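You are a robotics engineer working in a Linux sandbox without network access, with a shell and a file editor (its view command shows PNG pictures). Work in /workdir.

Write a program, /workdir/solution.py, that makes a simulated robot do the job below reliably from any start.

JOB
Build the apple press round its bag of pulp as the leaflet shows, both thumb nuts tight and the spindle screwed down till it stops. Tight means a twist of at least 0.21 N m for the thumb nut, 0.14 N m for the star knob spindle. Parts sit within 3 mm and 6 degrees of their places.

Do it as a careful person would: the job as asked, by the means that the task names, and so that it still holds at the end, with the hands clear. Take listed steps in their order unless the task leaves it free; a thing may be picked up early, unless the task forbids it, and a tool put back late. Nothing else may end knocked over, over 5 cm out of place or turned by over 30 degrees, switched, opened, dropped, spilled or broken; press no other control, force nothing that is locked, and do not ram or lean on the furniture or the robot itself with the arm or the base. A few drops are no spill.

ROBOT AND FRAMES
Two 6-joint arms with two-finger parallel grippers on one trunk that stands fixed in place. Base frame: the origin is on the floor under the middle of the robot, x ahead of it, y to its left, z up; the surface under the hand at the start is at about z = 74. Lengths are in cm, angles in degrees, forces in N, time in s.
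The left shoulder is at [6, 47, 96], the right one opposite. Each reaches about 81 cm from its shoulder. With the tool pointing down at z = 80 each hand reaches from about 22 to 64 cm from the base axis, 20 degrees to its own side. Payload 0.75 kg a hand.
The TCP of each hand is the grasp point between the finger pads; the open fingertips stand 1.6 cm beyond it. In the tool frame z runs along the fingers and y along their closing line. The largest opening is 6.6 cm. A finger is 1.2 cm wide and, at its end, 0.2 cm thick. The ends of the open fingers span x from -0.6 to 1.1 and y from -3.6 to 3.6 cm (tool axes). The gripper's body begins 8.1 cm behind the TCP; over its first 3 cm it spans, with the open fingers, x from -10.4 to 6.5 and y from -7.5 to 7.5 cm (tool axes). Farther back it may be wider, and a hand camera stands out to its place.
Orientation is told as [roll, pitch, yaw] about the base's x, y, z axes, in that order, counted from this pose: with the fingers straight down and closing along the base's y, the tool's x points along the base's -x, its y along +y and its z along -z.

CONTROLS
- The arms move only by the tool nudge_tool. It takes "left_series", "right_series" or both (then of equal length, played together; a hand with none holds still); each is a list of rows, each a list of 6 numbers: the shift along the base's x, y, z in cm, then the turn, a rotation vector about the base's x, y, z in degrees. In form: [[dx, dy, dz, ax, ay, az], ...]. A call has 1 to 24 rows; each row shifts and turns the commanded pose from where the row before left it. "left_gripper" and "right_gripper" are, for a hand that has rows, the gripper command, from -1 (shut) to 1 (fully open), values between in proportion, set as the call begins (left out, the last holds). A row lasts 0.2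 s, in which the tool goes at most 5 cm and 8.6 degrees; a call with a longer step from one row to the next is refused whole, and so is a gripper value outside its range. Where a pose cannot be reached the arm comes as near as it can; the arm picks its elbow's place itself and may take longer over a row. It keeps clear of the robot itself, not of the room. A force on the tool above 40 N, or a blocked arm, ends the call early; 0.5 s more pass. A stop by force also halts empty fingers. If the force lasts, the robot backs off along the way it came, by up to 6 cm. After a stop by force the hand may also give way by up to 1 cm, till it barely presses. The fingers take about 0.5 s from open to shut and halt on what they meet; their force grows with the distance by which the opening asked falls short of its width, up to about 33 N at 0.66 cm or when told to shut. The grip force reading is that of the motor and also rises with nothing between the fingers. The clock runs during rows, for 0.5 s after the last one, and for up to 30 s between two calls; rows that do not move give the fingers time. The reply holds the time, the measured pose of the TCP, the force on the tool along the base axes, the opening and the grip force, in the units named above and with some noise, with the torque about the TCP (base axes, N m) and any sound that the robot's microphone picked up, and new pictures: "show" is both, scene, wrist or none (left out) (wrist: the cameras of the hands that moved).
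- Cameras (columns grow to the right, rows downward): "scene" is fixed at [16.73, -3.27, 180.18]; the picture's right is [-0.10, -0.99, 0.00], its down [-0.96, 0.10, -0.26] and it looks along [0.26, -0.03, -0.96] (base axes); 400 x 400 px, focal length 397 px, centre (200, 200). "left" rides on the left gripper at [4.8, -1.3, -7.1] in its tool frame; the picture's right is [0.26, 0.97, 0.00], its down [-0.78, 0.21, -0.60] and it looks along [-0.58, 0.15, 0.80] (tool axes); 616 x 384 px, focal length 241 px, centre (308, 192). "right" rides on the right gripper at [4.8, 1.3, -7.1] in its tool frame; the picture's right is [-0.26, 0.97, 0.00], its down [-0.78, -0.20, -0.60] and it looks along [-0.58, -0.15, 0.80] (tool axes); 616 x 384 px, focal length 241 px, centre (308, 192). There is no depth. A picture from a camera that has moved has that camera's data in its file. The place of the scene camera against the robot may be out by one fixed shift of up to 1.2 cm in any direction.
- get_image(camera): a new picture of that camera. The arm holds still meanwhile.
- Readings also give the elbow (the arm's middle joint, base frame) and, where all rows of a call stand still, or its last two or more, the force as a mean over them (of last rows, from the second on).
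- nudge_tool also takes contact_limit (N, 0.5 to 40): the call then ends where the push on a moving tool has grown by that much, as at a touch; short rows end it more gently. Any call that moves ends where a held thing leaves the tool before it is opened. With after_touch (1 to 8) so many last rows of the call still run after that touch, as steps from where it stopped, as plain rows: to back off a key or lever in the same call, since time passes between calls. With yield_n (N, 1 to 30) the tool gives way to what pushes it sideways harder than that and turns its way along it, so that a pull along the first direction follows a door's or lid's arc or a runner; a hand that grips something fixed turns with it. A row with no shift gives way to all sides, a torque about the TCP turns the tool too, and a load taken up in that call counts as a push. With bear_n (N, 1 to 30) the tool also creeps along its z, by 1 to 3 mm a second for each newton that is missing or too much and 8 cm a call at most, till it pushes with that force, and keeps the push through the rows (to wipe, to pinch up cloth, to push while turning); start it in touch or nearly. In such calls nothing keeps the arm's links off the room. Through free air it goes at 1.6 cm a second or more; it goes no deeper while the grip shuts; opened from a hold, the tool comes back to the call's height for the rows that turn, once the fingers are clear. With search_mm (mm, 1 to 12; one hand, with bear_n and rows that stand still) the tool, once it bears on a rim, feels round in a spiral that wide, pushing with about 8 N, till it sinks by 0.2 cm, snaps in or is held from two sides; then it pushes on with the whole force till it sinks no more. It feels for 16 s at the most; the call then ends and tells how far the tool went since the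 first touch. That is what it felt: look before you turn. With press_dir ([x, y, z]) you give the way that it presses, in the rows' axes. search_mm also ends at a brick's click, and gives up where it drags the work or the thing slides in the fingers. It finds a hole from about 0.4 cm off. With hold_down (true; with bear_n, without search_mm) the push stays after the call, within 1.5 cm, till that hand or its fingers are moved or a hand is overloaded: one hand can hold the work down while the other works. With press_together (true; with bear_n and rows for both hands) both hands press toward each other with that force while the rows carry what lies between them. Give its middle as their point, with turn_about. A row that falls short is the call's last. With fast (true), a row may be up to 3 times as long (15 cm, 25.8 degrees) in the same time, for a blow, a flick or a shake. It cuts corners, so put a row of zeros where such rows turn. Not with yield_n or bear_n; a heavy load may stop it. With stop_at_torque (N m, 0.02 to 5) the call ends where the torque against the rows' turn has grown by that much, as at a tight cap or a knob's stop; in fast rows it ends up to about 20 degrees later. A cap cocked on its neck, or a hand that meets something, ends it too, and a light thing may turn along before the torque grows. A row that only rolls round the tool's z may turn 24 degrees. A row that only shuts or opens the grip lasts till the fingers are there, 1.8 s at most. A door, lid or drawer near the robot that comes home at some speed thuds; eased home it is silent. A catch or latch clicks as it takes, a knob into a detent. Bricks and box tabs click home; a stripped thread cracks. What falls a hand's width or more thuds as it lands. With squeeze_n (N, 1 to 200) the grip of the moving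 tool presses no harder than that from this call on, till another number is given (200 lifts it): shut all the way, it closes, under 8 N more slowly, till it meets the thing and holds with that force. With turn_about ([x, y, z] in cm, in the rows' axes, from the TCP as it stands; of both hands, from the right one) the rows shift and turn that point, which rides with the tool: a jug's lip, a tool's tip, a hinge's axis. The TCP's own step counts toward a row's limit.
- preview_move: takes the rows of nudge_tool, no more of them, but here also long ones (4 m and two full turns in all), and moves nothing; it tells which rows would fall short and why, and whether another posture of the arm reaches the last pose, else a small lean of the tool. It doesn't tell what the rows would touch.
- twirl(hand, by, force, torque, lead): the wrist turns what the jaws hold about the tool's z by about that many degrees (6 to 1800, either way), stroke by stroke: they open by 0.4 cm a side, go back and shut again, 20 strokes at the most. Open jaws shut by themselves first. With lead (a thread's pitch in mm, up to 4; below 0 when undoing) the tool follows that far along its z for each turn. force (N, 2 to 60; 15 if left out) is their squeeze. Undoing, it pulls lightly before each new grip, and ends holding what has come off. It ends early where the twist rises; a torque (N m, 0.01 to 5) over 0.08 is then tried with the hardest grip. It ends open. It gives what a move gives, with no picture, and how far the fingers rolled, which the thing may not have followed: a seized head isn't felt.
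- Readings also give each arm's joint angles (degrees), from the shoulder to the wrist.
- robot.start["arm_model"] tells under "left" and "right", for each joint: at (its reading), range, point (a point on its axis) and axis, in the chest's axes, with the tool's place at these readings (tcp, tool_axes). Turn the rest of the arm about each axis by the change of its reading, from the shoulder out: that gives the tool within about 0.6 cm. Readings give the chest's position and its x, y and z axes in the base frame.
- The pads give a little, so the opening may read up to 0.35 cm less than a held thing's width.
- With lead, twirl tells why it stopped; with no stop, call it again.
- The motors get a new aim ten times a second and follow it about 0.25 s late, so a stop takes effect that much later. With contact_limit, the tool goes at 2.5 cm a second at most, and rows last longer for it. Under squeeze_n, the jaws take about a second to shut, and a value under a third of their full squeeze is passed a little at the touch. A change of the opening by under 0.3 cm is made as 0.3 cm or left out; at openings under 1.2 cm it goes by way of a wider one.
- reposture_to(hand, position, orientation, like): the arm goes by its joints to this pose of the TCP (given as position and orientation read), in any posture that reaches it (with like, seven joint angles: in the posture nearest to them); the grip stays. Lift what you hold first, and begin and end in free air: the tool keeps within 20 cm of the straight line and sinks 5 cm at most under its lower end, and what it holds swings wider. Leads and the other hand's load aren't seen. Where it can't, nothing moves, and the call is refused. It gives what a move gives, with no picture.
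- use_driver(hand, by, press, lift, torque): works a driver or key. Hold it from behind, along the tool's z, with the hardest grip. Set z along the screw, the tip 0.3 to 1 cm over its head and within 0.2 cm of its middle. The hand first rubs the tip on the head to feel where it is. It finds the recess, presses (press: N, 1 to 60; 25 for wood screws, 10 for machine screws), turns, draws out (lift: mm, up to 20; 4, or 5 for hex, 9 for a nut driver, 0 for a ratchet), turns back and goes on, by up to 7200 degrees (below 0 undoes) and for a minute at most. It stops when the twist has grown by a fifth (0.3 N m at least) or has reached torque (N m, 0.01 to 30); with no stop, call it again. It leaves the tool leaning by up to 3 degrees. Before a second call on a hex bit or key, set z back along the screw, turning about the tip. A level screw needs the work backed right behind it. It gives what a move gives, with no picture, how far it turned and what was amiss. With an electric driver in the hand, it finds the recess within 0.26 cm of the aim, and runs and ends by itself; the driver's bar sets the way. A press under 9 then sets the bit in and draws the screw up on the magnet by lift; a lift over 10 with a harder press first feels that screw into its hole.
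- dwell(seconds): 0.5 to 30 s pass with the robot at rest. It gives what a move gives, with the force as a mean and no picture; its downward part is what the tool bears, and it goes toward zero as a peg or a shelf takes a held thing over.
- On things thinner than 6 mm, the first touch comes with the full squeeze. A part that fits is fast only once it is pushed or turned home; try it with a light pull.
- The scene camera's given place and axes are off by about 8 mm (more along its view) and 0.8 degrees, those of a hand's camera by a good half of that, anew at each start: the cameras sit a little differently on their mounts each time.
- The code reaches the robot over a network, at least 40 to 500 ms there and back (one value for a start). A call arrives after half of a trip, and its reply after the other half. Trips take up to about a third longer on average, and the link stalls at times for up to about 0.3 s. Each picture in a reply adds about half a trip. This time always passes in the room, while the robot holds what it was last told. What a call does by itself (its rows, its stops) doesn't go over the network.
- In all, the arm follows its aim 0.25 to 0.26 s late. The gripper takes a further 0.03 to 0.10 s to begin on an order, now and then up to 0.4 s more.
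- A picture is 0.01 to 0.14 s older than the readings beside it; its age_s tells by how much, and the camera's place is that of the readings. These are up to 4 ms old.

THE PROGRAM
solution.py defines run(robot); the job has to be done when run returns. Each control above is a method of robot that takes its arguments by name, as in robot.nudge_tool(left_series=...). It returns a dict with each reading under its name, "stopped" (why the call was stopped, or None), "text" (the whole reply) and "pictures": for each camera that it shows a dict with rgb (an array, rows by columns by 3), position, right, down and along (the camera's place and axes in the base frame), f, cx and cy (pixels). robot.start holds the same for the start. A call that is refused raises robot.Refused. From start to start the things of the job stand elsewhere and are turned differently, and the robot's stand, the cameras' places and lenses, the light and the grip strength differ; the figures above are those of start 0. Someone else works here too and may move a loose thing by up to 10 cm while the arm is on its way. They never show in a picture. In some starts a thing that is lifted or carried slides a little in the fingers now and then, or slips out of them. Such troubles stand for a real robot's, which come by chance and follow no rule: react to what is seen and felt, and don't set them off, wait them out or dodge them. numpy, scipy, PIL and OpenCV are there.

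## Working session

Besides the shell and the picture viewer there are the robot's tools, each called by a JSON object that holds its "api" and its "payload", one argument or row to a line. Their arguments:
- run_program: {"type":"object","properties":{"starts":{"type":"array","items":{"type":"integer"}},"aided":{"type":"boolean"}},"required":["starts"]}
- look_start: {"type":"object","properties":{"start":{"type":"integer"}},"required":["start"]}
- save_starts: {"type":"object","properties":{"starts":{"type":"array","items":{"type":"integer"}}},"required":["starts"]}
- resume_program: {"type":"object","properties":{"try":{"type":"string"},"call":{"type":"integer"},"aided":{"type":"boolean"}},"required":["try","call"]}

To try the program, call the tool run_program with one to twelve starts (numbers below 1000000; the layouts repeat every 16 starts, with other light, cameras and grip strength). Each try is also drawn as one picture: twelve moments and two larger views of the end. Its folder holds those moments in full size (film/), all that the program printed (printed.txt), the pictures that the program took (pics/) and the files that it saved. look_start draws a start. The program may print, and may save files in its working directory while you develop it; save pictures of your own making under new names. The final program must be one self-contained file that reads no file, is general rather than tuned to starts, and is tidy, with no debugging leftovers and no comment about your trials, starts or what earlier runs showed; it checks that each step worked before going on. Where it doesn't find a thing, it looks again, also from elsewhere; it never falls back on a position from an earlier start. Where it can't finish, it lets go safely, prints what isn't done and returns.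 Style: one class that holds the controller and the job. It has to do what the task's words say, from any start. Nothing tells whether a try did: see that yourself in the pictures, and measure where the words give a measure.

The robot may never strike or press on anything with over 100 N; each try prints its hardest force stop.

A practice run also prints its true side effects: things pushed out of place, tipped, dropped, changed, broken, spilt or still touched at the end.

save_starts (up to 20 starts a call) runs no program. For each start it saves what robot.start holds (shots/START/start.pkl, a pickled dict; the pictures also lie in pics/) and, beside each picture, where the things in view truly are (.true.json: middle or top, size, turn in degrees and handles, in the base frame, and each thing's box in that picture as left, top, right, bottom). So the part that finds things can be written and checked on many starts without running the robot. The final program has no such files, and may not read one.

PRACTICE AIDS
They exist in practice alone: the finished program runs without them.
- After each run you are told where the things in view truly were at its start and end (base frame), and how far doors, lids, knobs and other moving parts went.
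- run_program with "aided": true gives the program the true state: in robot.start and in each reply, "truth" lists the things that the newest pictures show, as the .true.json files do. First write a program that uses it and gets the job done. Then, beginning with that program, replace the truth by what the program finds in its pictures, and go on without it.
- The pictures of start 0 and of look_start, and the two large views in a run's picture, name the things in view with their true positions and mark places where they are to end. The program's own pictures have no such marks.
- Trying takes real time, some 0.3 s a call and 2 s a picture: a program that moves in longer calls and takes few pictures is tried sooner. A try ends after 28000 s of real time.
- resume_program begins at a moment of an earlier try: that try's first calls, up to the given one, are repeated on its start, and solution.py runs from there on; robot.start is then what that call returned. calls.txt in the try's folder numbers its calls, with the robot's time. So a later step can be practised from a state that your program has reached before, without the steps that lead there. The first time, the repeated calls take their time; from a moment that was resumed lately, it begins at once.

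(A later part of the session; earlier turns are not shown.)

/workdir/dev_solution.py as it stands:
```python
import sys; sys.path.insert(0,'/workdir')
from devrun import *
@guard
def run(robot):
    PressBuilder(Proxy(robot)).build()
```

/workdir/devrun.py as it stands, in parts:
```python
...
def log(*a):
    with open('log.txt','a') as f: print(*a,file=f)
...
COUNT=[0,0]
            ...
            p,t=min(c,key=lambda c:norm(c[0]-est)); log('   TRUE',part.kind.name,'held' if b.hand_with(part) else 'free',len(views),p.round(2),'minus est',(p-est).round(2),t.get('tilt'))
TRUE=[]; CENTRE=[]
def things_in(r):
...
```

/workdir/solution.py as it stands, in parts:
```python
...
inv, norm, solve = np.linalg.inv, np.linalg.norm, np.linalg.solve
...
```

{"api": "run_program", "payload": {
  "starts": [66,70]
}}

```text
start 66: the program ran to its end; ended at 2892 s after 1657 calls; force stops 0; side effects: none; picture: runs/046_start66/film.png
truly, at the start (base frame, cm): stave middle [61.5, 26.0, 79.1], turned -90.0 degrees; stave middle [61.5, 20.2, 79.1], turned -90.0 degrees; stave middle [61.5, 14.4, 79.1], turned -90.0 degrees; stave middle [61.5, 8.6, 79.1], turned -90.0 degrees; stave middle [53.0, 26.0, 79.1], turned -90.0 degrees; stave middle [53.0, 20.2, 79.1], turned -90.0 degrees; stave middle [53.0, 14.4, 79.1], turned -90.0 degrees; stave middle [53.0, 8.6, 79.1], turned -90.0 degrees; stave middle [44.5, 26.0, 79.1], turned -90.0 degrees; stave middle [44.5, 20.2, 79.1], turned -90.0 degrees; steel hoop middle [43.5, -29.5, 75.8], turned -90.0 degrees; apple pulp bag middle [43.5, -41.8, 78.9], turned -90.0 degrees; pressing plate middle [55.5, -27.0, 76.8], turned -90.0 degrees; cross beam middle [63.5, -34.0, 76.9], turned -90.0 degrees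; black sleeve middle [66.5, 24.0, 76.7], turned -162.0 degrees; black sleeve middle [48.7, 11.6, 76.7], turned -64.0 degrees
truly, at the end (base frame, cm): stave middle [57.9, -9.7, 81.7], turned -108.0 degrees; stave middle [52.9, -13.3, 81.7], turned 179.0 degrees; stave middle [53.0, -2.8, 81.7], turned 0.0 degrees; stave middle [49.8, -12.3, 81.7], turned -36.0 degrees; stave middle [49.8, -3.7, 81.7], turned -144.0 degrees; stave middle [47.9, -9.7, 81.7], turned -71.0 degrees; stave middle [47.9, -6.3, 81.7], turned -108.0 degrees; steel hoop middle [52.8, -7.9, 85.5], turned -7.0 degrees; apple pulp bag middle [52.9, -8.0, 81.5], turned -136.0 degrees; pressing plate middle [53.0, -8.2, 85.2], turned -121.0 degrees; cross beam middle [53.0, -8.0, 90.1], turned -90.0 degrees; black sleeve middle [53.0, 1.7, 87.5], turned 158.0 degrees; thumb nut middle [53.0, 1.8, 91.7], turned -139.0 degrees; thumb nut middle [52.9, -17.8, 91.7], turned -53.0 degrees; star knob spindle middle [53.0, -8.0, 90.9], turned 120.0 degrees
The press is built, the nuts are tight and the spindle is screwed down.

start 70: the program ran to its end; ended at 3039 s after 1594 calls; force stops 0; side effects: none; picture: runs/046_start70/film.png
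truly, at the start (base frame, cm): stave middle [56.5, 36.0, 79.1], turned -90.0 degrees; stave middle [56.5, 30.2, 79.1], turned -90.0 degrees; stave middle [56.5, 24.4, 79.1], turned -90.0 degrees; stave middle [56.5, 18.6, 79.1], turned -90.0 degrees; stave middle [48.0, 36.0, 79.1], turned -90.0 degrees; stave middle [48.0, 30.2, 79.1], turned -90.0 degrees; stave middle [48.0, 24.4, 79.1], turned -90.0 degrees; stave middle [48.0, 18.6, 79.1], turned -90.0 degrees; stave middle [39.5, 36.0, 79.1], turned -90.0 degrees; stave middle [39.5, 30.2, 79.1], turned -90.0 degrees; steel hoop middle [38.5, -19.5, 75.8], turned -90.0 degrees; apple pulp bag middle [40.9, -36.0, 78.9], turned 93.0 degrees; pressing plate middle [50.5, -17.0, 76.8], turned -90.0 degrees; cross beam middle [58.5, -24.0, 76.9], turned -90.0 degrees; black sleeve middle [31.6, 43.5, 74.8], turned 180.0 degrees; black sleeve middle [40.6, 24.6, 76.7], turned -166.0 degrees
truly, at the end (base frame, cm): stave middle [51.1, -2.2, 81.7], turned -144.0 degrees; stave middle [47.9, -3.3, 81.7], turned 0.0 degrees; stave middle [47.9, 7.4, 81.7], turned 0.0 degrees; stave middle [44.8, -2.3, 81.7], turned -36.0 degrees; stave middle [42.9, 0.3, 81.7], turned -71.0 degrees; steel hoop middle [47.9, 2.1, 85.5], turned 178.0 degrees; apple pulp bag middle [48.0, 2.0, 81.5], turned 173.0 degrees; pressing plate middle [48.0, 2.0, 85.2], turned -4.0 degrees; cross beam middle [48.0, 2.1, 90.1], turned -90.0 degrees; black sleeve middle [47.9, -7.7, 87.5], turned -93.0 degrees; thumb nut middle [48.0, 11.8, 91.7], turned 138.0 degrees; thumb nut middle [48.0, -7.8, 91.7], turned -51.0 degrees; star knob spindle middle [48.0, 2.1, 90.9], turned 95.0 degrees
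Trouble: there is no free way for the left arm.
Trouble: there is no free way for the left arm.
Trouble: the plate isn't where it was.
The press is built, the nuts are tight and the spindle is screwed down.
```

```bash
cd /workdir && python - <<'E'
def sub(path, old, new):
    s=open(path).read(); assert s.count(old)==1,(path,old,s.count(old)); open(path,'w').write(s.replace(old,new))
sub('devrun.py',"            odd={","""            if name=='get_image' and 'truth' in r and CENTRE:
                for t in TRUE[-1]:
                    p=(np.array(t['centre'])-CENTRE[0]).round(1)
                    if t['name'].split()[-1] in('hoop','bag','plate') and norm(p[:2])<1 and not np.array_equal(LAST.get(t['name']),p): LAST[t['name']]=p; log('   NOW',t['name'].split()[-1],p,t.get('tilt'),t.get('yaw'),'call',COUNT[0])
            odd={""")
sub('devrun.py',"TRUE=[]; CENTRE=[]","TRUE=[]; CENTRE=[]; LAST={}")
E
cp dev_solution.py solution.py
```

```text
(no output)
```

{"api": "run_program", "payload": {
  "starts": [49,50,54,57,64,67,68,69,70,71],
  "aided": true
}}

```text
start 49: the program ran to its end; ended at 570 s after 264 calls; force stops 0; side effects: none; picture: runs/047_start49/film.png
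truly, at the start (base frame, cm): stave middle [56.5, 36.0, 79.1], turned -90.0 degrees; stave middle [56.5, 30.2, 79.1], turned -90.0 degrees; stave middle [56.5, 24.4, 79.1], turned -90.0 degrees; stave middle [56.5, 18.6, 79.1], turned -90.0 degrees; stave middle [48.0, 36.0, 79.1], turned -90.0 degrees; stave middle [48.0, 30.2, 79.1], turned -90.0 degrees; stave middle [48.0, 24.4, 79.1], turned -90.0 degrees; stave middle [48.0, 18.6, 79.1], turned -90.0 degrees; stave middle [39.5, 36.0, 79.1], turned -90.0 degrees; stave middle [39.5, 30.2, 79.1], turned -90.0 degrees; steel hoop middle [38.5, -19.5, 75.8], turned -90.0 degrees; apple pulp bag middle [36.6, -33.9, 78.9], turned -48.0 degrees; pressing plate middle [50.5, -17.0, 76.8], turned -90.0 degrees; cross beam middle [58.5, -24.0, 76.9], turned -90.0 degrees; black sleeve middle [34.3, 20.4, 76.7], turned -57.0 degrees; black sleeve middle [52.4, 18.6, 76.7], turned 25.0 degrees
truly, at the end (base frame, cm): stave middle [53.0, 0.4, 81.7], turned -108.0 degrees; stave middle [49.1, 2.4, 78.7], turned 108.0 degrees; stave middle [56.5, 24.4, 79.1], turned -90.0 degrees; stave middle [56.5, 18.6, 79.1], turned -90.0 degrees; stave middle [48.0, 36.0, 79.1], turned -90.0 degrees; stave middle [48.0, 30.2, 79.1], turned -90.0 degrees; stave middle [48.0, 24.4, 79.1], turned -90.0 degrees; stave middle [48.0, 18.6, 79.1], turned -90.0 degrees; stave middle [39.5, 36.0, 79.1], turned -90.0 degrees; stave middle [39.5, 30.2, 79.1], turned -90.0 degrees; steel hoop middle [38.5, -19.5, 75.8], turned -90.0 degrees; apple pulp bag middle [36.6, -33.9, 78.9], turned -49.0 degrees; pressing plate middle [50.5, -17.0, 76.8], turned -90.0 degrees; cross beam middle [58.5, -24.0, 76.9], turned -90.0 degrees; black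 sleeve middle [34.3, 20.4, 76.7], turned -57.0 degrees; black sleeve middle [52.4, 18.6, 76.7], turned 25.0 degrees
Stopped: the stave is nowhere to be seen. Not done: stave, stave, stave, stave, stave, stave, stave, stave, stave, hoop, bag, plate, sleeve, sleeve, beam, nut, nut, spindle.

start 50: the program ran to its end; ended at 2840 s after 1764 calls; force stops 0; side effects: none; picture: runs/047_start50/film.png
truly, at the start (base frame, cm): stave middle [61.5, 26.0, 79.1], turned -90.0 degrees; stave middle [61.5, 20.2, 79.1], turned -90.0 degrees; stave middle [61.5, 14.4, 79.1], turned -90.0 degrees; stave middle [61.5, 8.6, 79.1], turned -90.0 degrees; stave middle [53.0, 26.0, 79.1], turned -90.0 degrees; stave middle [53.0, 20.2, 79.1], turned -90.0 degrees; stave middle [53.0, 14.4, 79.1], turned -90.0 degrees; stave middle [53.0, 8.6, 79.1], turned -90.0 degrees; stave middle [44.5, 26.0, 79.1], turned -90.0 degrees; stave middle [44.5, 20.2, 79.1], turned -90.0 degrees; steel hoop middle [43.5, -29.5, 75.8], turned -90.0 degrees; apple pulp bag middle [43.5, -41.8, 78.9], turned -90.0 degrees; pressing plate middle [55.5, -27.0, 76.8], turned -90.0 degrees; cross beam middle [63.5, -34.0, 76.9], turned -90.0 degrees; black sleeve middle [66.5, 24.0, 76.7], turned -162.0 degrees; black sleeve middle [48.7, 11.6, 76.7], turned -64.0 degrees
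truly, at the end (base frame, cm): stave middle [57.9, -9.6, 81.7], turned -107.0 degrees; stave middle [53.0, -13.3, 81.7], turned 180.0 degrees; stave middle [52.9, -2.8, 81.7], turned 0.0 degrees; stave middle [49.8, -12.3, 81.7], turned -36.0 degrees; stave middle [49.9, -3.7, 81.7], turned -144.0 degrees; stave middle [47.9, -9.6, 81.7], turned -73.0 degrees; stave middle [47.9, -6.3, 81.7], turned -110.0 degrees; steel hoop middle [52.9, -7.9, 85.5], turned 20.0 degrees; apple pulp bag middle [52.9, -8.1, 81.5], turned -61.0 degrees; pressing plate middle [52.9, -7.9, 85.2], turned -81.0 degrees; cross beam middle [52.8, -8.0, 90.1], turned -90.0 degrees; black sleeve middle [53.0, 1.8, 87.5], turned 158.0 degrees; thumb nut middle [52.9, 1.8, 91.7], turned -155.0 degrees; thumb nut middle [52.9, -17.8, 91.7], turned -54.0 degrees; star knob spindle middle [52.8, -8.0, 90.9], turned 149.0 degrees
The press is built, the nuts are tight and the spindle is screwed down.

start 54: the program ran to its end; ended at 2653 s after 1429 calls; force stops 0; side effects: none; picture: runs/047_start54/film.png
truly, at the start (base frame, cm): stave middle [56.5, 36.0, 79.1], turned -90.0 degrees; stave middle [56.5, 30.2, 79.1], turned -90.0 degrees; stave middle [56.5, 24.4, 79.1], turned -90.0 degrees; stave middle [56.5, 18.6, 79.1], turned -90.0 degrees; stave middle [48.0, 36.0, 79.1], turned -90.0 degrees; stave middle [48.0, 30.2, 79.1], turned -90.0 degrees; stave middle [48.0, 24.4, 79.1], turned -90.0 degrees; stave middle [48.0, 18.6, 79.1], turned -90.0 degrees; stave middle [39.5, 36.0, 79.1], turned -90.0 degrees; stave middle [39.5, 30.2, 79.1], turned -90.0 degrees; steel hoop middle [38.5, -19.5, 75.8], turned -90.0 degrees; apple pulp bag middle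 [40.9, -36.0, 78.9], turned 94.0 degrees; pressing plate middle [50.5, -17.0, 76.8], turned -90.0 degrees; cross beam middle [58.5, -24.0, 76.9], turned -90.0 degrees; black sleeve middle [31.6, 43.5, 74.8], turned 180.0 degrees; black sleeve middle [40.6, 24.6, 76.7], turned -165.0 degrees
truly, at the end (base frame, cm): stave middle [51.1, -2.3, 81.7], turned -145.0 degrees; stave middle [47.9, -3.3, 81.7], turned 0.0 degrees; stave middle [44.8, -2.3, 81.7], turned -36.0 degrees; stave middle [43.0, 0.4, 81.7], turned -72.0 degrees; steel hoop middle [47.9, 2.1, 85.5], turned 0.0 degrees; apple pulp bag middle [48.0, 2.0, 81.5], turned 142.0 degrees; pressing plate middle [48.0, 2.2, 85.2], turned -101.0 degrees; cross beam middle [48.0, 2.1, 90.1], turned -90.0 degrees; black sleeve middle [47.9, -7.7, 87.5], turned -93.0 degrees; thumb nut middle [47.9, 11.8, 91.7], turned 162.0 degrees; thumb nut middle [48.0, -7.8, 91.7], turned -25.0 degrees; star knob spindle middle [48.0, 2.1, 90.9], turned 79.0 degrees
The press is built, the nuts are tight and the spindle is screwed down.

start 57: the program ran to its end; ended at 2593 s after 1496 calls; force stops 0; side effects: none; picture: runs/047_start57/film.png
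truly, at the start (base frame, cm): stave middle [51.5, 21.0, 79.1], turned -90.0 degrees; stave middle [51.5, 15.2, 79.1], turned -90.0 degrees; stave middle [51.5, 9.4, 79.1], turned -90.0 degrees; stave middle [51.5, 3.6, 79.1], turned -90.0 degrees; stave middle [43.0, 21.0, 79.1], turned -90.0 degrees; stave middle [43.0, 15.2, 79.1], turned -90.0 degrees; stave middle [43.0, 9.4, 79.1], turned -90.0 degrees; stave middle [43.0, 3.6, 79.1], turned -90.0 degrees; stave middle [34.5, 21.0, 79.1], turned -90.0 degrees; stave middle [34.5, 15.2, 79.1], turned -90.0 degrees; steel hoop middle [33.5, -34.5, 75.8], turned -90.0 degrees; apple pulp bag middle [33.5, -46.8, 78.9], turned -90.0 degrees; pressing plate middle [45.5, -32.0, 76.8], turned -90.0 degrees; cross beam middle [53.5, -39.0, 76.9], turned -90.0 degrees; black sleeve middle [47.6, 2.9, 76.7], turned -159.0 degrees; black sleeve middle [56.7, 23.4, 76.7], turned -98.0 degrees
truly, at the end (base frame, cm): stave middle [47.9, -14.7, 81.7], turned -108.0 degrees; stave middle [47.9, -11.5, 81.7], turned -72.0 degrees; stave middle [46.0, -17.3, 81.7], turned -144.0 degrees; stave middle [46.0, -8.7, 81.7], turned -36.0 degrees; stave middle [42.9, -18.4, 81.7], turned 180.0 degrees; stave middle [42.9, -7.7, 81.7], turned 180.0 degrees; stave middle [39.8, -17.3, 81.7], turned -36.0 degrees; stave middle [39.9, -8.7, 81.7], turned -144.0 degrees; stave middle [37.9, -14.6, 81.7], turned -72.0 degrees; stave middle [37.9, -11.4, 81.7], turned 69.0 degrees; steel hoop middle [42.9, -13.1, 85.5], turned -62.0 degrees; apple pulp bag middle [42.9, -13.1, 81.5], turned -50.0 degrees; pressing plate middle [42.9, -13.1, 85.2], turned -69.0 degrees; cross beam middle [42.9, -13.1, 90.1], turned -90.0 degrees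; black sleeve middle [42.8, -22.9, 87.5], turned -151.0 degrees; black sleeve middle [42.9, -3.2, 87.5], turned -103.0 degrees
Trouble: the hoop isn't where it was.
Trouble: the right arm stopped short: stopped in row 1 (right hand): the held thing left the tool; the commanded pose is now the measured one.
The press is built, the nuts are tight and the spindle is screwed down.

start 64: the program ran to its end; ended at 887 s after 465 calls; force stops 0; side effects: press stave3 is still touched; picture: runs/047_start64/film.png
truly, at the start (base frame, cm): stave middle [56.5, 26.0, 79.1], turned -90.0 degrees; stave middle [56.5, 20.2, 79.1], turned -90.0 degrees; stave middle [56.5, 14.4, 79.1], turned -90.0 degrees; stave middle [56.5, 8.6, 79.1], turned -90.0 degrees; stave middle [48.0, 26.0, 79.1], turned -90.0 degrees; stave middle [48.0, 20.2, 79.1], turned -90.0 degrees; stave middle [48.0, 14.4, 79.1], turned -90.0 degrees; stave middle [48.0, 8.6, 79.1], turned -90.0 degrees; stave middle [39.5, 26.0, 79.1], turned -90.0 degrees; stave middle [39.5, 20.2, 79.1], turned -90.0 degrees; steel hoop middle [32.5, -29.8, 75.8], turned 12.0 degrees; apple pulp bag middle [41.0, -44.1, 78.9], turned -95.0 degrees; pressing plate middle [50.5, -27.0, 76.8], turned -90.0 degrees; cross beam middle [58.5, -34.0, 76.9], turned -90.0 degrees; black sleeve middle [31.5, 12.4, 76.7], turned 36.0 degrees; black sleeve middle [27.7, -2.3, 74.8], turned -91.0 degrees
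truly, at the end (base frame, cm): stave middle [53.0, -9.7, 81.7], turned -108.0 degrees; stave middle [53.0, -6.4, 81.7], turned -72.0 degrees; stave middle [51.1, -12.3, 81.7], turned -144.0 degrees; stave middle [30.3, 41.8, 102.8], turned -17.0 degrees; stave middle [48.0, 26.0, 79.1], turned -90.0 degrees; stave middle [47.5, 20.2, 79.2], turned -90.0 degrees; stave middle [48.0, 14.4, 79.1], turned -90.0 degrees; stave middle [48.0, 8.6, 79.1], turned -90.0 degrees; stave middle [39.5, 26.0, 79.1], turned -90.0 degrees; stave middle [39.5, 20.2, 79.1], turned -90.0 degrees; steel hoop middle [32.5, -29.8, 75.8], turned 13.0 degrees; apple pulp bag middle [41.0, -44.1, 78.9], turned -95.0 degrees; pressing plate middle [50.5, -27.0, 76.8], turned -90.0 degrees; cross beam middle [58.5, -34.0, 76.9], turned -90.0 degrees; black sleeve middle [31.5, 12.4, 76.7], turned 36.0 degrees; black sleeve middle [27.7, -2.3, 74.8], turned -91.0 degrees
Trouble: the stave has slipped.
Trouble: neither hand can take the stave to its place.
Stopped: the stave is nowhere to be seen. Not done: stave, stave, stave, stave, stave, stave, stave, hoop, bag, plate, sleeve, sleeve, beam, nut, nut, spindle.

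start 67: the program ran to its end; ended at 2622 s after 1498 calls; force stops 0; side effects: none; picture: runs/047_start67/film.png
truly, at the start (base frame, cm): stave middle [56.5, 26.0, 79.1], turned -90.0 degrees; stave middle [56.5, 20.2, 79.1], turned -90.0 degrees; stave middle [56.5, 14.4, 79.1], turned -90.0 degrees; stave middle [56.5, 8.6, 79.1], turned -90.0 degrees; stave middle [48.0, 26.0, 79.1], turned -90.0 degrees; stave middle [48.0, 20.2, 79.1], turned -90.0 degrees; stave middle [48.0, 14.4, 79.1], turned -90.0 degrees; stave middle [48.0, 8.6, 79.1], turned -90.0 degrees; stave middle [39.5, 26.0, 79.1], turned -90.0 degrees; stave middle [39.5, 20.2, 79.1], turned -90.0 degrees; steel hoop middle [38.5, -29.5, 75.8], turned -90.0 degrees; apple pulp bag middle [36.9, -51.9, 78.0], turned 19.0 degrees; pressing plate middle [50.5, -27.0, 76.8], turned -90.0 degrees; cross beam middle [58.5, -34.0, 76.9], turned -90.0 degrees; black sleeve middle [33.3, -0.2, 76.7], turned -68.0 degrees; black sleeve middle [61.5, 4.3, 76.7], turned -130.0 degrees
truly, at the end (base frame, cm): stave middle [53.0, -9.6, 81.7], turned -107.0 degrees; stave middle [53.0, -6.3, 81.7], turned -72.0 degrees; stave middle [51.0, -12.2, 81.7], turned -143.0 degrees; stave middle [51.1, -3.7, 81.7], turned -36.0 degrees; stave middle [48.0, -13.2, 81.7], turned 179.0 degrees; stave middle [47.9, -2.7, 81.7], turned 0.0 degrees; stave middle [44.8, -12.3, 81.7], turned -36.0 degrees; stave middle [44.9, -3.6, 81.7], turned -145.0 degrees; stave middle [42.9, -9.6, 81.7], turned -72.0 degrees; stave middle [43.0, -6.3, 81.7], turned 72.0 degrees; steel hoop middle [47.9, -8.0, 85.5], turned -8.0 degrees; apple pulp bag middle [47.9, -7.8, 81.5], turned 51.0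 degrees; pressing plate middle [47.9, -7.9, 85.2], turned -78.0 degrees; cross beam middle [48.0, -7.9, 90.1], turned -90.0 degrees; black sleeve middle [47.9, 1.8, 87.5], turned -110.0 degrees; thumb nut middle [48.0, 1.9, 91.7], turned 32.0 degrees
The press is built, the nuts are tight and the spindle is screwed down.

start 68: the program ran to its end; ended at 2675 s after 1640 calls; force stops 0; side effects: none; picture: runs/047_start68/film.png
truly, at the start (base frame, cm): stave middle [61.5, 31.0, 79.1], turned -90.0 degrees; stave middle [61.5, 25.2, 79.1], turned -90.0 degrees; stave middle [61.5, 19.4, 79.1], turned -90.0 degrees; stave middle [61.5, 13.6, 79.1], turned -90.0 degrees; stave middle [53.0, 31.0, 79.1], turned -90.0 degrees; stave middle [53.0, 25.2, 79.1], turned -90.0 degrees; stave middle [53.0, 19.4, 79.1], turned -90.0 degrees; stave middle [53.0, 13.6, 79.1], turned -90.0 degrees; stave middle [44.5, 31.0, 79.1], turned -90.0 degrees; stave middle [44.5, 25.2, 79.1], turned -90.0 degrees; steel hoop middle [38.7, -25.7, 75.8], turned -170.0 degrees; apple pulp bag middle [41.8, -39.4, 78.9], turned 6.0 degrees; pressing plate middle [55.5, -22.0, 76.8], turned -90.0 degrees; cross beam middle [63.5, -29.0, 76.9], turned -90.0 degrees; black sleeve middle [32.7, 4.8, 74.8], turned 89.0 degrees; black sleeve middle [36.3, 32.9, 76.7], turned -111.0 degrees
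truly, at the end (base frame, cm): stave middle [58.1, -4.7, 81.7], turned -108.0 degrees; stave middle [58.1, -1.4, 81.7], turned -72.0 degrees; stave middle [56.1, -7.3, 81.7], turned -144.0 degrees; stave middle [49.9, -7.2, 81.7], turned -36.0 degrees; stave middle [49.9, 1.3, 81.7], turned -145.0 degrees; stave middle [47.9, -4.6, 81.7], turned -72.0 degrees; stave middle [48.0, -1.3, 81.7], turned 71.0 degrees; steel hoop middle [53.0, -3.0, 85.5], turned -48.0 degrees; apple pulp bag middle [52.9, -2.9, 81.5], turned -62.0 degrees; pressing plate middle [53.2, -2.9, 85.2], turned -151.0 degrees; cross beam middle [53.1, -3.0, 90.1], turned -90.0 degrees; thumb nut middle [53.1, 6.8, 91.7], turned -3.0 degrees; thumb nut middle [53.0, -12.8, 91.7], turned 114.0 degrees; star knob spindle middle [53.1, -3.0, 90.9], turned 161.0 degrees
Trouble: the right arm stopped short: stopped in row 11 (right hand): the held thing left the tool; the commanded pose is now the measured one.
Trouble: the right arm stopped short: stopped in row 9 (right hand): the held thing left the tool; the commanded pose is now the measured one.
The press is built, the nuts are tight and the spindle is screwed down.

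start 69: the program ran to its end; ended at 2824 s after 1619 calls; force stops 0; side effects: none; picture: runs/047_start69/film.png
truly, at the start (base frame, cm): stave middle [61.5, 26.0, 79.1], turned -90.0 degrees; stave middle [61.5, 20.2, 79.1], turned -90.0 degrees; stave middle [61.5, 14.4, 79.1], turned -90.0 degrees; stave middle [61.5, 8.6, 79.1], turned -90.0 degrees; stave middle [53.0, 26.0, 79.1], turned -90.0 degrees; stave middle [53.0, 20.2, 79.1], turned -90.0 degrees; stave middle [53.0, 14.4, 79.1], turned -90.0 degrees; stave middle [53.0, 8.6, 79.1], turned -90.0 degrees; stave middle [44.5, 26.0, 79.1], turned -90.0 degrees; stave middle [44.5, 20.2, 79.1], turned -90.0 degrees; steel hoop middle [41.9, -34.0, 75.8], turned -177.0 degrees; apple pulp bag middle [42.6, -52.1, 78.0], turned -40.0 degrees; pressing plate middle [55.5, -27.0, 76.8], turned -90.0 degrees; cross beam middle [63.5, -34.0, 76.9], turned -90.0 degrees; black sleeve middle [39.9, 5.1, 76.7], turned 156.0 degrees; black sleeve middle [69.8, 20.5, 74.8], turned 91.0 degrees
truly, at the end (base frame, cm): stave middle [58.0, -9.7, 81.7], turned -107.0 degrees; stave middle [52.9, -13.3, 81.7], turned 180.0 degrees; stave middle [49.8, -12.3, 81.7], turned -37.0 degrees; stave middle [47.9, -9.6, 81.7], turned -73.0 degrees; stave middle [47.9, -6.4, 81.7], turned -110.0 degrees; steel hoop middle [52.9, -7.9, 85.5], turned -56.0 degrees; pressing plate middle [53.0, -7.9, 85.2], turned -130.0 degrees; cross beam middle [53.0, -8.0, 90.1], turned -90.0 degrees; thumb nut middle [53.0, 1.8, 91.7], turned 29.0 degrees; thumb nut middle [52.9, -17.8, 91.7], turned 160.0 degrees; star knob spindle middle [53.0, -8.0, 90.9], turned 130.0 degrees
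Trouble: there is no free way for the right arm.
The press is built, the nuts are tight and the spindle is screwed down.

start 70: the program ran to its end; ended at 623 s after 260 calls; force stops 0; side effects: none; picture: runs/047_start70/film.png
truly, at the start (base frame, cm): stave middle [56.5, 36.0, 79.1], turned -90.0 degrees; stave middle [56.5, 30.2, 79.1], turned -90.0 degrees; stave middle [56.5, 24.4, 79.1], turned -90.0 degrees; stave middle [56.5, 18.6, 79.1], turned -90.0 degrees; stave middle [48.0, 36.0, 79.1], turned -90.0 degrees; stave middle [48.0, 30.2, 79.1], turned -90.0 degrees; stave middle [48.0, 24.4, 79.1], turned -90.0 degrees; stave middle [48.0, 18.6, 79.1], turned -90.0 degrees; stave middle [39.5, 36.0, 79.1], turned -90.0 degrees; stave middle [39.5, 30.2, 79.1], turned -90.0 degrees; steel hoop middle [38.5, -19.5, 75.8], turned -90.0 degrees; apple pulp bag middle [40.9, -36.0, 78.9], turned 93.0 degrees; pressing plate middle [50.5, -17.0, 76.8], turned -90.0 degrees; cross beam middle [58.5, -24.0, 76.9], turned -90.0 degrees; black sleeve middle [31.6, 43.5, 74.8], turned 180.0 degrees; black sleeve middle [40.6, 24.6, 76.7], turned -166.0 degrees
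truly, at the end (base frame, cm): stave middle [53.1, 0.3, 81.7], turned -108.0 degrees; stave middle [53.0, 3.7, 81.7], turned 108.0 degrees; stave middle [56.5, 24.4, 79.1], turned -90.0 degrees; stave middle [56.5, 18.6, 79.1], turned -90.0 degrees; stave middle [48.0, 36.0, 79.1], turned -90.0 degrees; stave middle [48.0, 30.2, 79.1], turned -90.0 degrees; stave middle [48.0, 24.4, 79.1], turned -90.0 degrees; stave middle [48.0, 18.6, 79.1], turned -90.0 degrees; stave middle [39.5, 36.0, 79.1], turned -90.0 degrees; stave middle [39.5, 30.2, 79.1], turned -90.0 degrees; steel hoop middle [38.5, -19.5, 75.8], turned -90.0 degrees; apple pulp bag middle [40.9, -36.0, 78.9], turned 93.0 degrees; pressing plate middle [50.5, -17.0, 76.8], turned -90.0 degrees; cross beam middle [58.5, -24.0, 76.9], turned -90.0 degrees; black sleeve middle [31.6, 43.5, 74.8], turned 180.0 degrees; black sleeve middle [40.6, 24.6, 76.7], turned -166.0 degrees
Trouble: the fingers don't get round the stave.
Trouble: neither hand can take the stave to its place.
Stopped: the stave is nowhere to be seen. Not done: stave, stave, stave, stave, stave, stave, stave, stave, stave, hoop, bag, plate, sleeve, sleeve, beam, nut, nut, spindle.

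start 71: the program ran to its end; ended at 2587 s after 1520 calls; force stops 0; side effects: none; picture: runs/047_start71/film.png
truly, at the start (base frame, cm): stave middle [56.5, 26.0, 79.1], turned -90.0 degrees; stave middle [56.5, 20.2, 79.1], turned -90.0 degrees; stave middle [56.5, 14.4, 79.1], turned -90.0 degrees; stave middle [56.5, 8.6, 79.1], turned -90.0 degrees; stave middle [48.0, 26.0, 79.1], turned -90.0 degrees; stave middle [48.0, 20.2, 79.1], turned -90.0 degrees; stave middle [48.0, 14.4, 79.1], turned -90.0 degrees; stave middle [48.0, 8.6, 79.1], turned -90.0 degrees; stave middle [39.5, 26.0, 79.1], turned -90.0 degrees; stave middle [39.5, 20.2, 79.1], turned -90.0 degrees; steel hoop middle [38.5, -29.5, 75.8], turned -90.0 degrees; apple pulp bag middle [37.6, -44.3, 78.9], turned -105.0 degrees; pressing plate middle [50.5, -27.0, 76.8], turned -90.0 degrees; cross beam middle [58.5, -34.0, 76.9], turned -90.0 degrees; black sleeve middle [34.0, -4.1, 76.7], turned 98.0 degrees; black sleeve middle [29.0, -17.9, 75.8], turned -171.0 degrees
truly, at the end (base frame, cm): stave middle [51.1, -12.2, 81.7], turned -144.0 degrees; stave middle [51.1, -3.7, 81.7], turned -36.0 degrees; stave middle [48.0, -13.2, 81.7], turned 180.0 degrees; stave middle [48.0, -2.7, 81.7], turned 0.0 degrees; stave middle [44.8, -12.3, 81.7], turned -36.0 degrees; stave middle [44.9, -3.6, 81.7], turned -143.0 degrees; stave middle [42.9, -9.5, 81.7], turned -72.0 degrees; stave middle [42.9, -6.3, 81.7], turned 71.0 degrees; steel hoop middle [48.1, -8.0, 85.5], turned -161.0 degrees; apple pulp bag middle [48.0, -8.0, 81.5], turned -106.0 degrees; pressing plate middle [48.0, -7.9, 85.2], turned -71.0 degrees; cross beam middle [48.0, -7.9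, 90.1], turned -90.0 degrees; black sleeve middle [47.9, 1.8, 87.5], turned 129.0 degrees; black sleeve middle [48.0, -17.7, 87.5], turned 168.0 degrees; thumb nut middle [48.0, 1.8, 91.7], turned 87.0 degrees; thumb nut middle [48.0, -17.8, 91.7], turned -18.0 degrees
The press is built, the nuts are tight and the spindle is screwed down.
```

```bash
cd /workdir; for s in 49 70; do echo "== $s"; awk '/STEP 1 /,0' runs/047_start$s/log.txt | grep -v "  fix\|^watch" | cut -c1-170 | head -48; done
```

```text
== 49
STEP 1 stave
MOVE stave left w0.98 h8.23 t18 cost 5.7 drop 0.70 [ 8.5 28.2  0.8]->[5.  1.6 3.5]
part [-0.01  0.01  0.01 -0.03  0.2   0.04] 0.81 42
  [s14 call 128]
   TRUE stave free 1 [ 8.5 28.2  5.1] minus est [-0.   -0.01 -0.01] 0
shut 0.9 0.98 [ 0.07 -0.09  0.28]
lift [0.02 0.07 0.05] 0.9 [ 0.8 -1.  -4.4]
grip [-0.64  0.21  0.62 -0.12  1.87  1.81] 0.49 172
  [s15 call 146]
   TRUE stave held 2 [ 4.9  1.8 10. ] minus est [ 0.16 -0.18  0.92] 0
enter [0. 0. 0.] [0. 0. 0.] [ 0.11 -0.13  0.54] [ 1.7 -2.1  0.7]
grip [-0.01  0.07  0.06 -4.28 -1.84  1.49] 0.53 139
grip [-0.01  0.07  0.06 -4.28 -1.84  1.49] 0.53 139
  [s16 call 152]
   TRUE stave held 2 [5.1 1.6 8.8] minus est [ 0.44 -0.15  0.9 ] 2
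seat [-0.7   0.18  0.16] (0, 0, 0) [ 1.7 -2.1  0.7]
grip [-0.17  0.27  0.59 -4.34 -1.51  3.85] 0.63 138
grip [-0.17  0.27  0.59 -4.34 -1.51  3.85] 0.63 138
  [s17 call 154]
   TRUE stave held 2 [5.1 1.6 8.8] minus est [ 0.96 -0.16  1.49] 2
seat [-1.46  0.25 -0.4 ] [0. 0. 0.] [ 1.7 -2.1  0.7]
grip [ 0.46 -0.33 -0.47  1.43 -1.06 -5.36] 0.58 152
  [s18 call 163]
   TRUE stave held 2 [ 5.9  1.4 11.6] minus est [0.62 0.06 0.97] 6
enter [0. 0. 0.] [0. 0. 0.] [ 0.03 -0.08  0.12] [ 2.  -1.8  1.6]
grip [-0.15 -0.03  0.29  2.8   2.94 -6.2 ] 0.67 123
  [s19 call 170]
   TRUE stave held 2 [5.7 1.7 9.3] minus est [0.43 0.19 1.31] 7
seat [ 0.37 -0.35  0.25] (0, 0, 0) [ 2.  -1.8  1.6]
grip [ 0.05 -0.17 -0.44 -1.63 -1.32  6.49] 0.61 125
  [s20 call 176]
   TRUE stave held 2 [ 5.6  1.6 11.4] minus est [ 0.35 -0.22  0.79] 6
enter [0. 0. 0.] [0. 0. 0.] [ 0.21 -0.23  0.15] [-9.1  7.2 -0.5]
grip [-0.02  0.07 -0.07 -1.25  0.17  4.26] 0.62 104
grip [-0.02  0.07 -0.07 -1.25  0.17  4.26] 0.62 104
  [s21 call 183]
   TRUE stave held 2 [5.2 1.7 9.1] minus est [ 0.37 -0.16  0.74] 5
seat [-0.23  0.27  0.61] (0, 0, 0) [-9.1  7.2 -0.5]
part [ 0.93 -0.66 -0.03  0.36 -0.07  0.02] 0.47 115
  [s22 call 187]
   TRUE stave free 2 [ 5.  -1.6  7.7] minus est [-0.97 -2.55 -0.02] 0
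identify stave False False w 0.78 s 0.59 c 0.65 112 2 [5.09 0.49 7.78] [-0.02 -0.29  0.96]
  [s23 call 197]
   TRUE stave free 2 [ 5.  -1.6  7.7] minus est [-0.09 -2.09 -0.08] 0
identify stave False False w 0.71 s 0.61 c 0.35 179 3 [15.18 34.26  0.35] [ 0.01  1.   -0.01]
  [s24 call 208]
   TRUE stave free 2 [ 8.5 22.4  5.1] minus est [ -6.68 -11.86   4.75] 0
identify stave False False w 0.70 s 0.58 c 0.44 82 1 [-4.59 37.01  5.14] [0.02 0.05 1.  ]
== 70
STEP 1 stave
MOVE stave left w0.98 h8.23 t18 cost 6.2 drop 0.70 [ 8.5 28.2  0.8]->[5.  1.6 3.5]
part [ 0.02  0.01 -0.   -0.05  0.1   0.11] 0.77 34
  [s14 call 124]
   TRUE stave free 1 [ 8.5 28.2  5.1] minus est [-0.02 -0.01  0.  ] 0
shut 0.88 0.98 [0.01 0.   0.12]
lift [0.03 0.03 0.29] 0.88 [ 0.1 -0.3 -3.8]
grip [-0.05 -0.01  0.16 -0.63  0.19  1.62] 0.71 144
  [s15 call 144]
   TRUE stave held 2 [4.9 1.7 9.9] minus est [-0.09  0.    0.06] 1
enter [0. 0. 0.] [0. 0. 0.] [-0.07  0.04 -0.14] [ 2.6 -1.8  3. ]
grip [-0.03 -0.03  0.05  2.03  0.49 -0.  ] 0.78 132
  [s16 call 152]
   TRUE stave held 2 [5.  1.7 8.3] minus est [-0.19  0.    0.03] 0
seat [0.3  0.09 0.53] (0, 0, 0) [-9.3  7.2  0.6]
part [ 0.33  0.05 -0.13  0.07  2.1  -0.52] 0.74 115
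  [s17 call 156]
   TRUE stave free 2 [5.  1.7 7.7] minus est [-0.53  0.02  0.08] 0
MOVE stave left w0.98 h8.23 t18 cost 14.3 drop 0.70 [5.4 1.7 3.4]->[5.  1.6 3.5]
part [-0.63  0.04  0.01  0.69 -0.13  0.32] 0.69 40
  [s18 call 160]
   TRUE stave free 1 [5.  1.7 7.7] minus est [0.11 0.03 0.08] 0
part [ 0.01 -0.01 -0.   -0.09  0.43 -0.24] 0.68 110
  [s19 call 162]
   TRUE stave free 2 [5.  1.7 7.7] minus est [-0.57  0.02  0.09] 0
TROUBLE the fingers don't get round the stave
identify stave True False w 0.95 s 0.75 c 0.69 57 1 [15.04 16.99  0.42] [-0.01  1.    0.01]
  [s20 call 178]
   TRUE stave free 1 [ 8.5 16.6  5.1] minus est [-6.54 -0.39  4.68] 0
identify stave False False w 0.76 s 0.72 c 0.18 134 3 [15.17 17.24  0.35] [-0.  1. -0.]
  [s21 call 185]
   TRUE stave free 2 [ 8.5 16.6  5.1] minus est [-6.67 -0.64  4.75] 0
identify stave True True w 0.88 s 0.64 c 0.83 149 3 [15.09 31.45  0.45] [-0.02  1.    0.02]
  [s22 call 195]
   TRUE stave free 2 [ 8.5 22.4  5.1] minus est [-6.59 -9.05  4.65] 0
TROUBLE neither hand can take the stave to its place
identify stave False False w 0.60 s 0.58 c 0.10 81 2 [14.48 30.87  4.27] [-0.01  0.04  1.  ]
  [s23 call 204]
   TRUE stave free 2 [ 8.5 22.4  5.1] minus est [-5.98 -8.47  0.83] 0
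identify stave False False w 0.54 s 0.49 c 0.21 222 4 [15.2  29.18  0.33] [ 0.01  1.   -0.01]
  [s24 call 210]
   TRUE stave free 2 [ 8.5 22.4  5.1] minus est [-6.7  -6.78  4.77] 0
identify stave False False w 0.57 s 0.51 c 0.22 310 5 [15.17 31.06  0.23] [ 0.  1. -0.]
  [s25 call 216]
   TRUE stave free 2 [ 8.5 22.4  5.1] minus est [-6.67 -8.66  4.87] 0
identify stave False False w 0.57 s 0.51 c 0.22 310 5 [15.17 31.06  0.23] [ 0.  1. -0.]
  [s26 call 223]
   TRUE stave free 2 [ 8.5 22.4  5.1] minus est [-6.67 -8.66  4.87] 0
```

```bash
cd /workdir && awk '/STEP 3 /,0' runs/047_start64/log.txt | grep -v "  fix\|^watch" | cut -c1-170 | head -60
```

```text
STEP 3 stave
MOVE stave left w2.56 h8.53 t30 cost 8.9 drop 0.00 [ 8.5 16.6  0.8]->[-5.   1.6  3.5]
part [ 0.04 -0.01 -0.   -0.11 -0.31  0.29] 0.89 89
  [s35 call 334]
   TRUE stave free 1 [ 8.5 16.6  5.1] minus est [-0.02  0.    0.  ] 0
shut 2.43 2.56 [-0.04  0.03  0.03]
lift [ 0.1  -0.04  0.25] 2.43 [-0.2  1.  -3.8]
TROUBLE the stave has slipped
identify stave True False w 1.05 s 0.84 c 0.71 57 1 [14.77 -9.34  0.44] [ 0.1   0.99 -0.04]
  [s36 call 361]
   TRUE stave free 1 [ 5.  -1.7  7.7] minus est [-9.77  7.64  7.26] 0
identify stave True False w 0.83 s 0.87 c 0.00 81 3 [ 12.82 -10.92   0.38] [-0.  1. -0.]
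  [s37 call 370]
   TRUE stave free 2 [ 3.1 -4.3  7.7] minus est [-9.72  6.62  7.32] 0
identify stave False False w 0.64 s 0.58 c 0.24 234 4 [ 15.18 -12.09   0.31] [-0.  1. -0.]
  [s38 call 377]
   TRUE stave free 2 [ 3.1 -4.3  7.7] minus est [-12.08   7.79   7.39] 0
identify stave False False w 0.61 s 0.52 c 0.30 170 3 [15.12 11.69  0.45] [-0.01  1.    0.01]
  [s39 call 383]
   TRUE stave free 2 [7.7 7.7 6.9] minus est [-7.42 -3.99  6.45] 25
identify stave True False w 0.79 s 0.84 c 0.00 110 5 [12.73 13.78  0.43] [ 0.01  1.   -0.01]
  [s40 call 390]
   TRUE stave free 2 [7.7 7.7 6.9] minus est [-5.03 -6.08  6.47] 25
identify stave False False w 0.72 s 0.65 c 0.26 63 3 [11.32 40.93  4.25] [0.01 0.   1.  ]
  [s41 call 396]
   TRUE stave free 2 [ 0.  34.   5.1] minus est [-11.32  -6.93   0.85] 0
identify stave True True w 0.91 s 0.71 c 0.69 207 5 [15.16 26.31  0.25] [-0.02  1.    0.01]
  [s42 call 403]
   TRUE stave free 2 [ 0.  28.2  5.1] minus est [-15.16   1.89   4.85] 0
TROUBLE neither hand can take the stave to its place
identify stave False False w 0.65 s 0.58 c 0.24 91 1 [15.1  54.57  0.49] [0.03 1.   0.03]
  [s43 call 412]
   TRUE stave free 1 [ 0.  34.   5.1] minus est [-15.1  -20.57   4.61] 0
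identify stave False False w 0.56 s 0.51 c 0.16 285 4 [15.16 24.21  0.36] [ 0.  1. -0.]
  [s44 call 419]
   TRUE stave free 2 [ 4.  28.5  8.9] minus est [-11.16   4.29   8.54] 14
identify stave False False w 0.60 s 0.55 c 0.17 345 5 [15.16 23.95  0.39] [ 0.  1. -0.]
  [s45 call 426]
   TRUE stave free 2 [ 6.3 27.4  9.4] minus est [-8.86  3.45  9.01] 38
identify stave False False w 0.60 s 0.56 c 0.15 342 5 [15.16 23.95  0.41] [ 0.    1.   -0.01]
  [s46 call 432]
   TRUE stave free 2 [ 7.2 31.9 11.3] minus est [-7.96  7.95 10.89] 2
identify stave False False w 0.61 s 0.57 c 0.16 344 5 [15.16 23.95  0.4 ] [ 0.  1. -0.]
  [s47 call 440]
   TRUE stave free 2 [ 3.2 23.9  8.7] minus est [-11.96  -0.05   8.3 ] 9
identify stave False False w 0.61 s 0.57 c 0.16 344 5 [15.16 23.95  0.4 ] [ 0.  1. -0.]
  [s48 call 447]
   TRUE stave free 2 [ 3.2 23.8  8.8] minus est [-11.96  -0.15   8.4 ] 9
identify stave False False w 0.58 s 0.54 c 0.18 214 4 [ 16.23 -24.28   0.45] [0.04 1.   0.02]
  [s49 call 453]
   TRUE stave free 2 [ 3.1 -4.3  7.7] minus est [-13.13  19.98   7.25] 0
identify stave False False w 0.58 s 0.54 c 0.18 214 4 [ 16.23 -24.28   0.45] [0.04 1.   0.02]
  [s50 call 460]
   TRUE stave free 2 [ 3.1 -4.3  7.7] minus est [-13.13  19.98   7.25] 0
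GIVE UP the stave is nowhere to be seen
END calls 465 wall 1320 cpu 196
```

```bash
cd /workdir && cat sv.py; export OMP_NUM_THREADS=1 OPENBLAS_NUM_THREADS=1; python sv.py 047_start70 16 17 19; awk '/STEP 1 /,0' runs/047_start70/log.txt | head -36 | grep "fix\|watch" | cut -c1-150
```

```text
"""sv.py RUN n1 n2 ... : shows stored fits"""
from devrun import *
import glob
d=sorted(glob.glob('/workdir/runs/%s*'%sys.argv[1]))[0]; ims=[]; raw='-r' in sys.argv; wide='-w' in sys.argv
for n in [a for a in sys.argv[2:] if a[0]!='-']:
    D=pickle.load(open(d+'/s/%03d.pkl'%int(n),'rb')); K=getattr(press,D['kind'].upper()); S=placed(K.shape,D['pose']); P=moved(D['pose'],K.skin); c=(P.max(0)+P.min(0))/2; r=norm(P-c,axis=1).max()*1.25+.8
    for v in D['views']:
        v=fat(v)
        if wide: ims.append(draw(v,None if raw else S+fixtures(),D['others'],sc=1.4,text=n+v.hand))
        else: ims.append(draw(v,None if raw else S,fixtures()+D['others'],sc=min(8,200/(r*241/norm(v.pose[:3,3]-c))),crop=(c,200),text=n+v.hand))
sheet(ims,min(len(ims),2 if wide else 4))
  fix left 0.79 82 [ 0.01 -0.01 -0.04  0.04 -0.04  0.02]
watch 3.0171774634037547 126 [20.27  0.94 -5.4 ] 0.1158758331033924
  fix right 0.79 157 [-0.04 -0.04 -0.07  0.08  0.04 -0.13]
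  fix left 0.84 97 [-0.04 -0.02  0.01 -0.07  0.03  0.01]
  fix right 0.8 153 [-0.01 -0.01 -0.02  0.08  0.03 -0.07]
  fix left 0.85 91 [-0.   -0.03 -0.01 -0.04  0.03 -0.01]
  fix right 0.79 152 [-0.01  0.01 -0.01  0.06  0.02 -0.04]
  fix left 0.88 98 [-0.01 -0.   -0.03 -0.03  0.01  0.01]
  fix left 0.84 181 [-0.02  0.01 -0.03 -0.   -0.01 -0.  ]
watch 2.752094864475196 0 [20.62  0.57 -8.27] 0.262980719533334
  fix right 0.8 153 [-0.01  0.01 -0.    0.06  0.02 -0.03]
  fix left 0.84 181 [-0.02  0.01 -0.02 -0.02 -0.01 -0.01]
```

View /workdir/v/m.png

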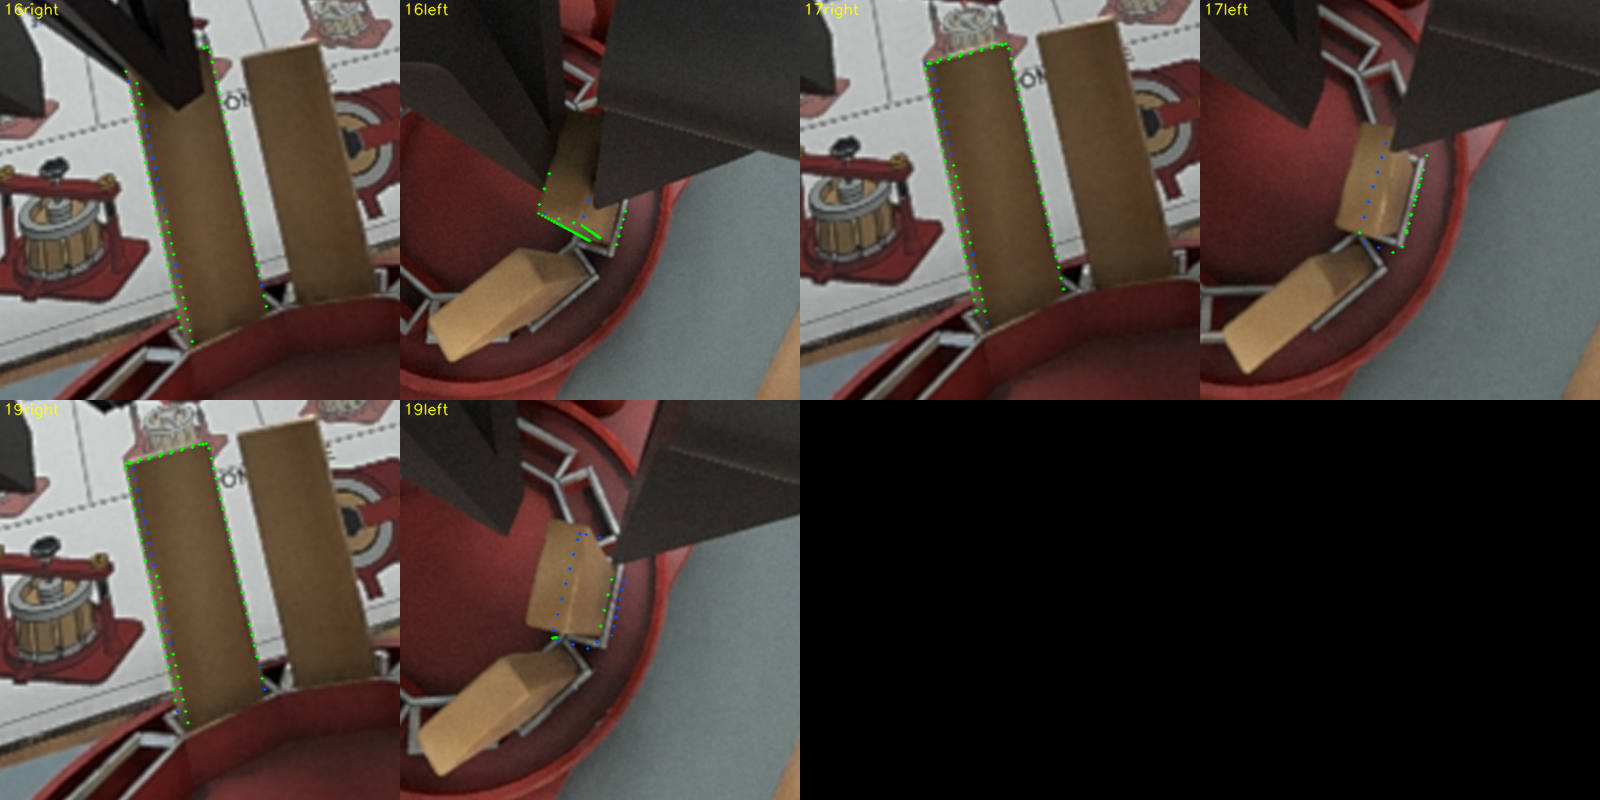

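```bash
cd /workdir && export OMP_NUM_THREADS=1 OPENBLAS_NUM_THREADS=1; python sv.py 047_start49 15 16 21 22; awk '/STEP 1 /,0' runs/047_start49/log.txt | head -22 | grep "fix\|watch" | cut -c1-150
```

```text
  fix left 0.77 126 [ 0.05 -0.03 -0.04  0.05 -0.02  0.04]
watch 2.9691185885745908 126 [20.26  1.14 -5.4 ] 0.1399796705665954
  fix right 0.59 140 [-0.   -0.06  0.03  0.07 -0.02  0.03]
  fix left 0.82 134 [-0.01 -0.04 -0.02  0.    0.01 -0.03]
  fix right 0.57 134 [ 0.   -0.03  0.03  0.07 -0.01  0.01]
  fix left 0.85 137 [-0.05 -0.05 -0.07  0.04 -0.   -0.01]
```

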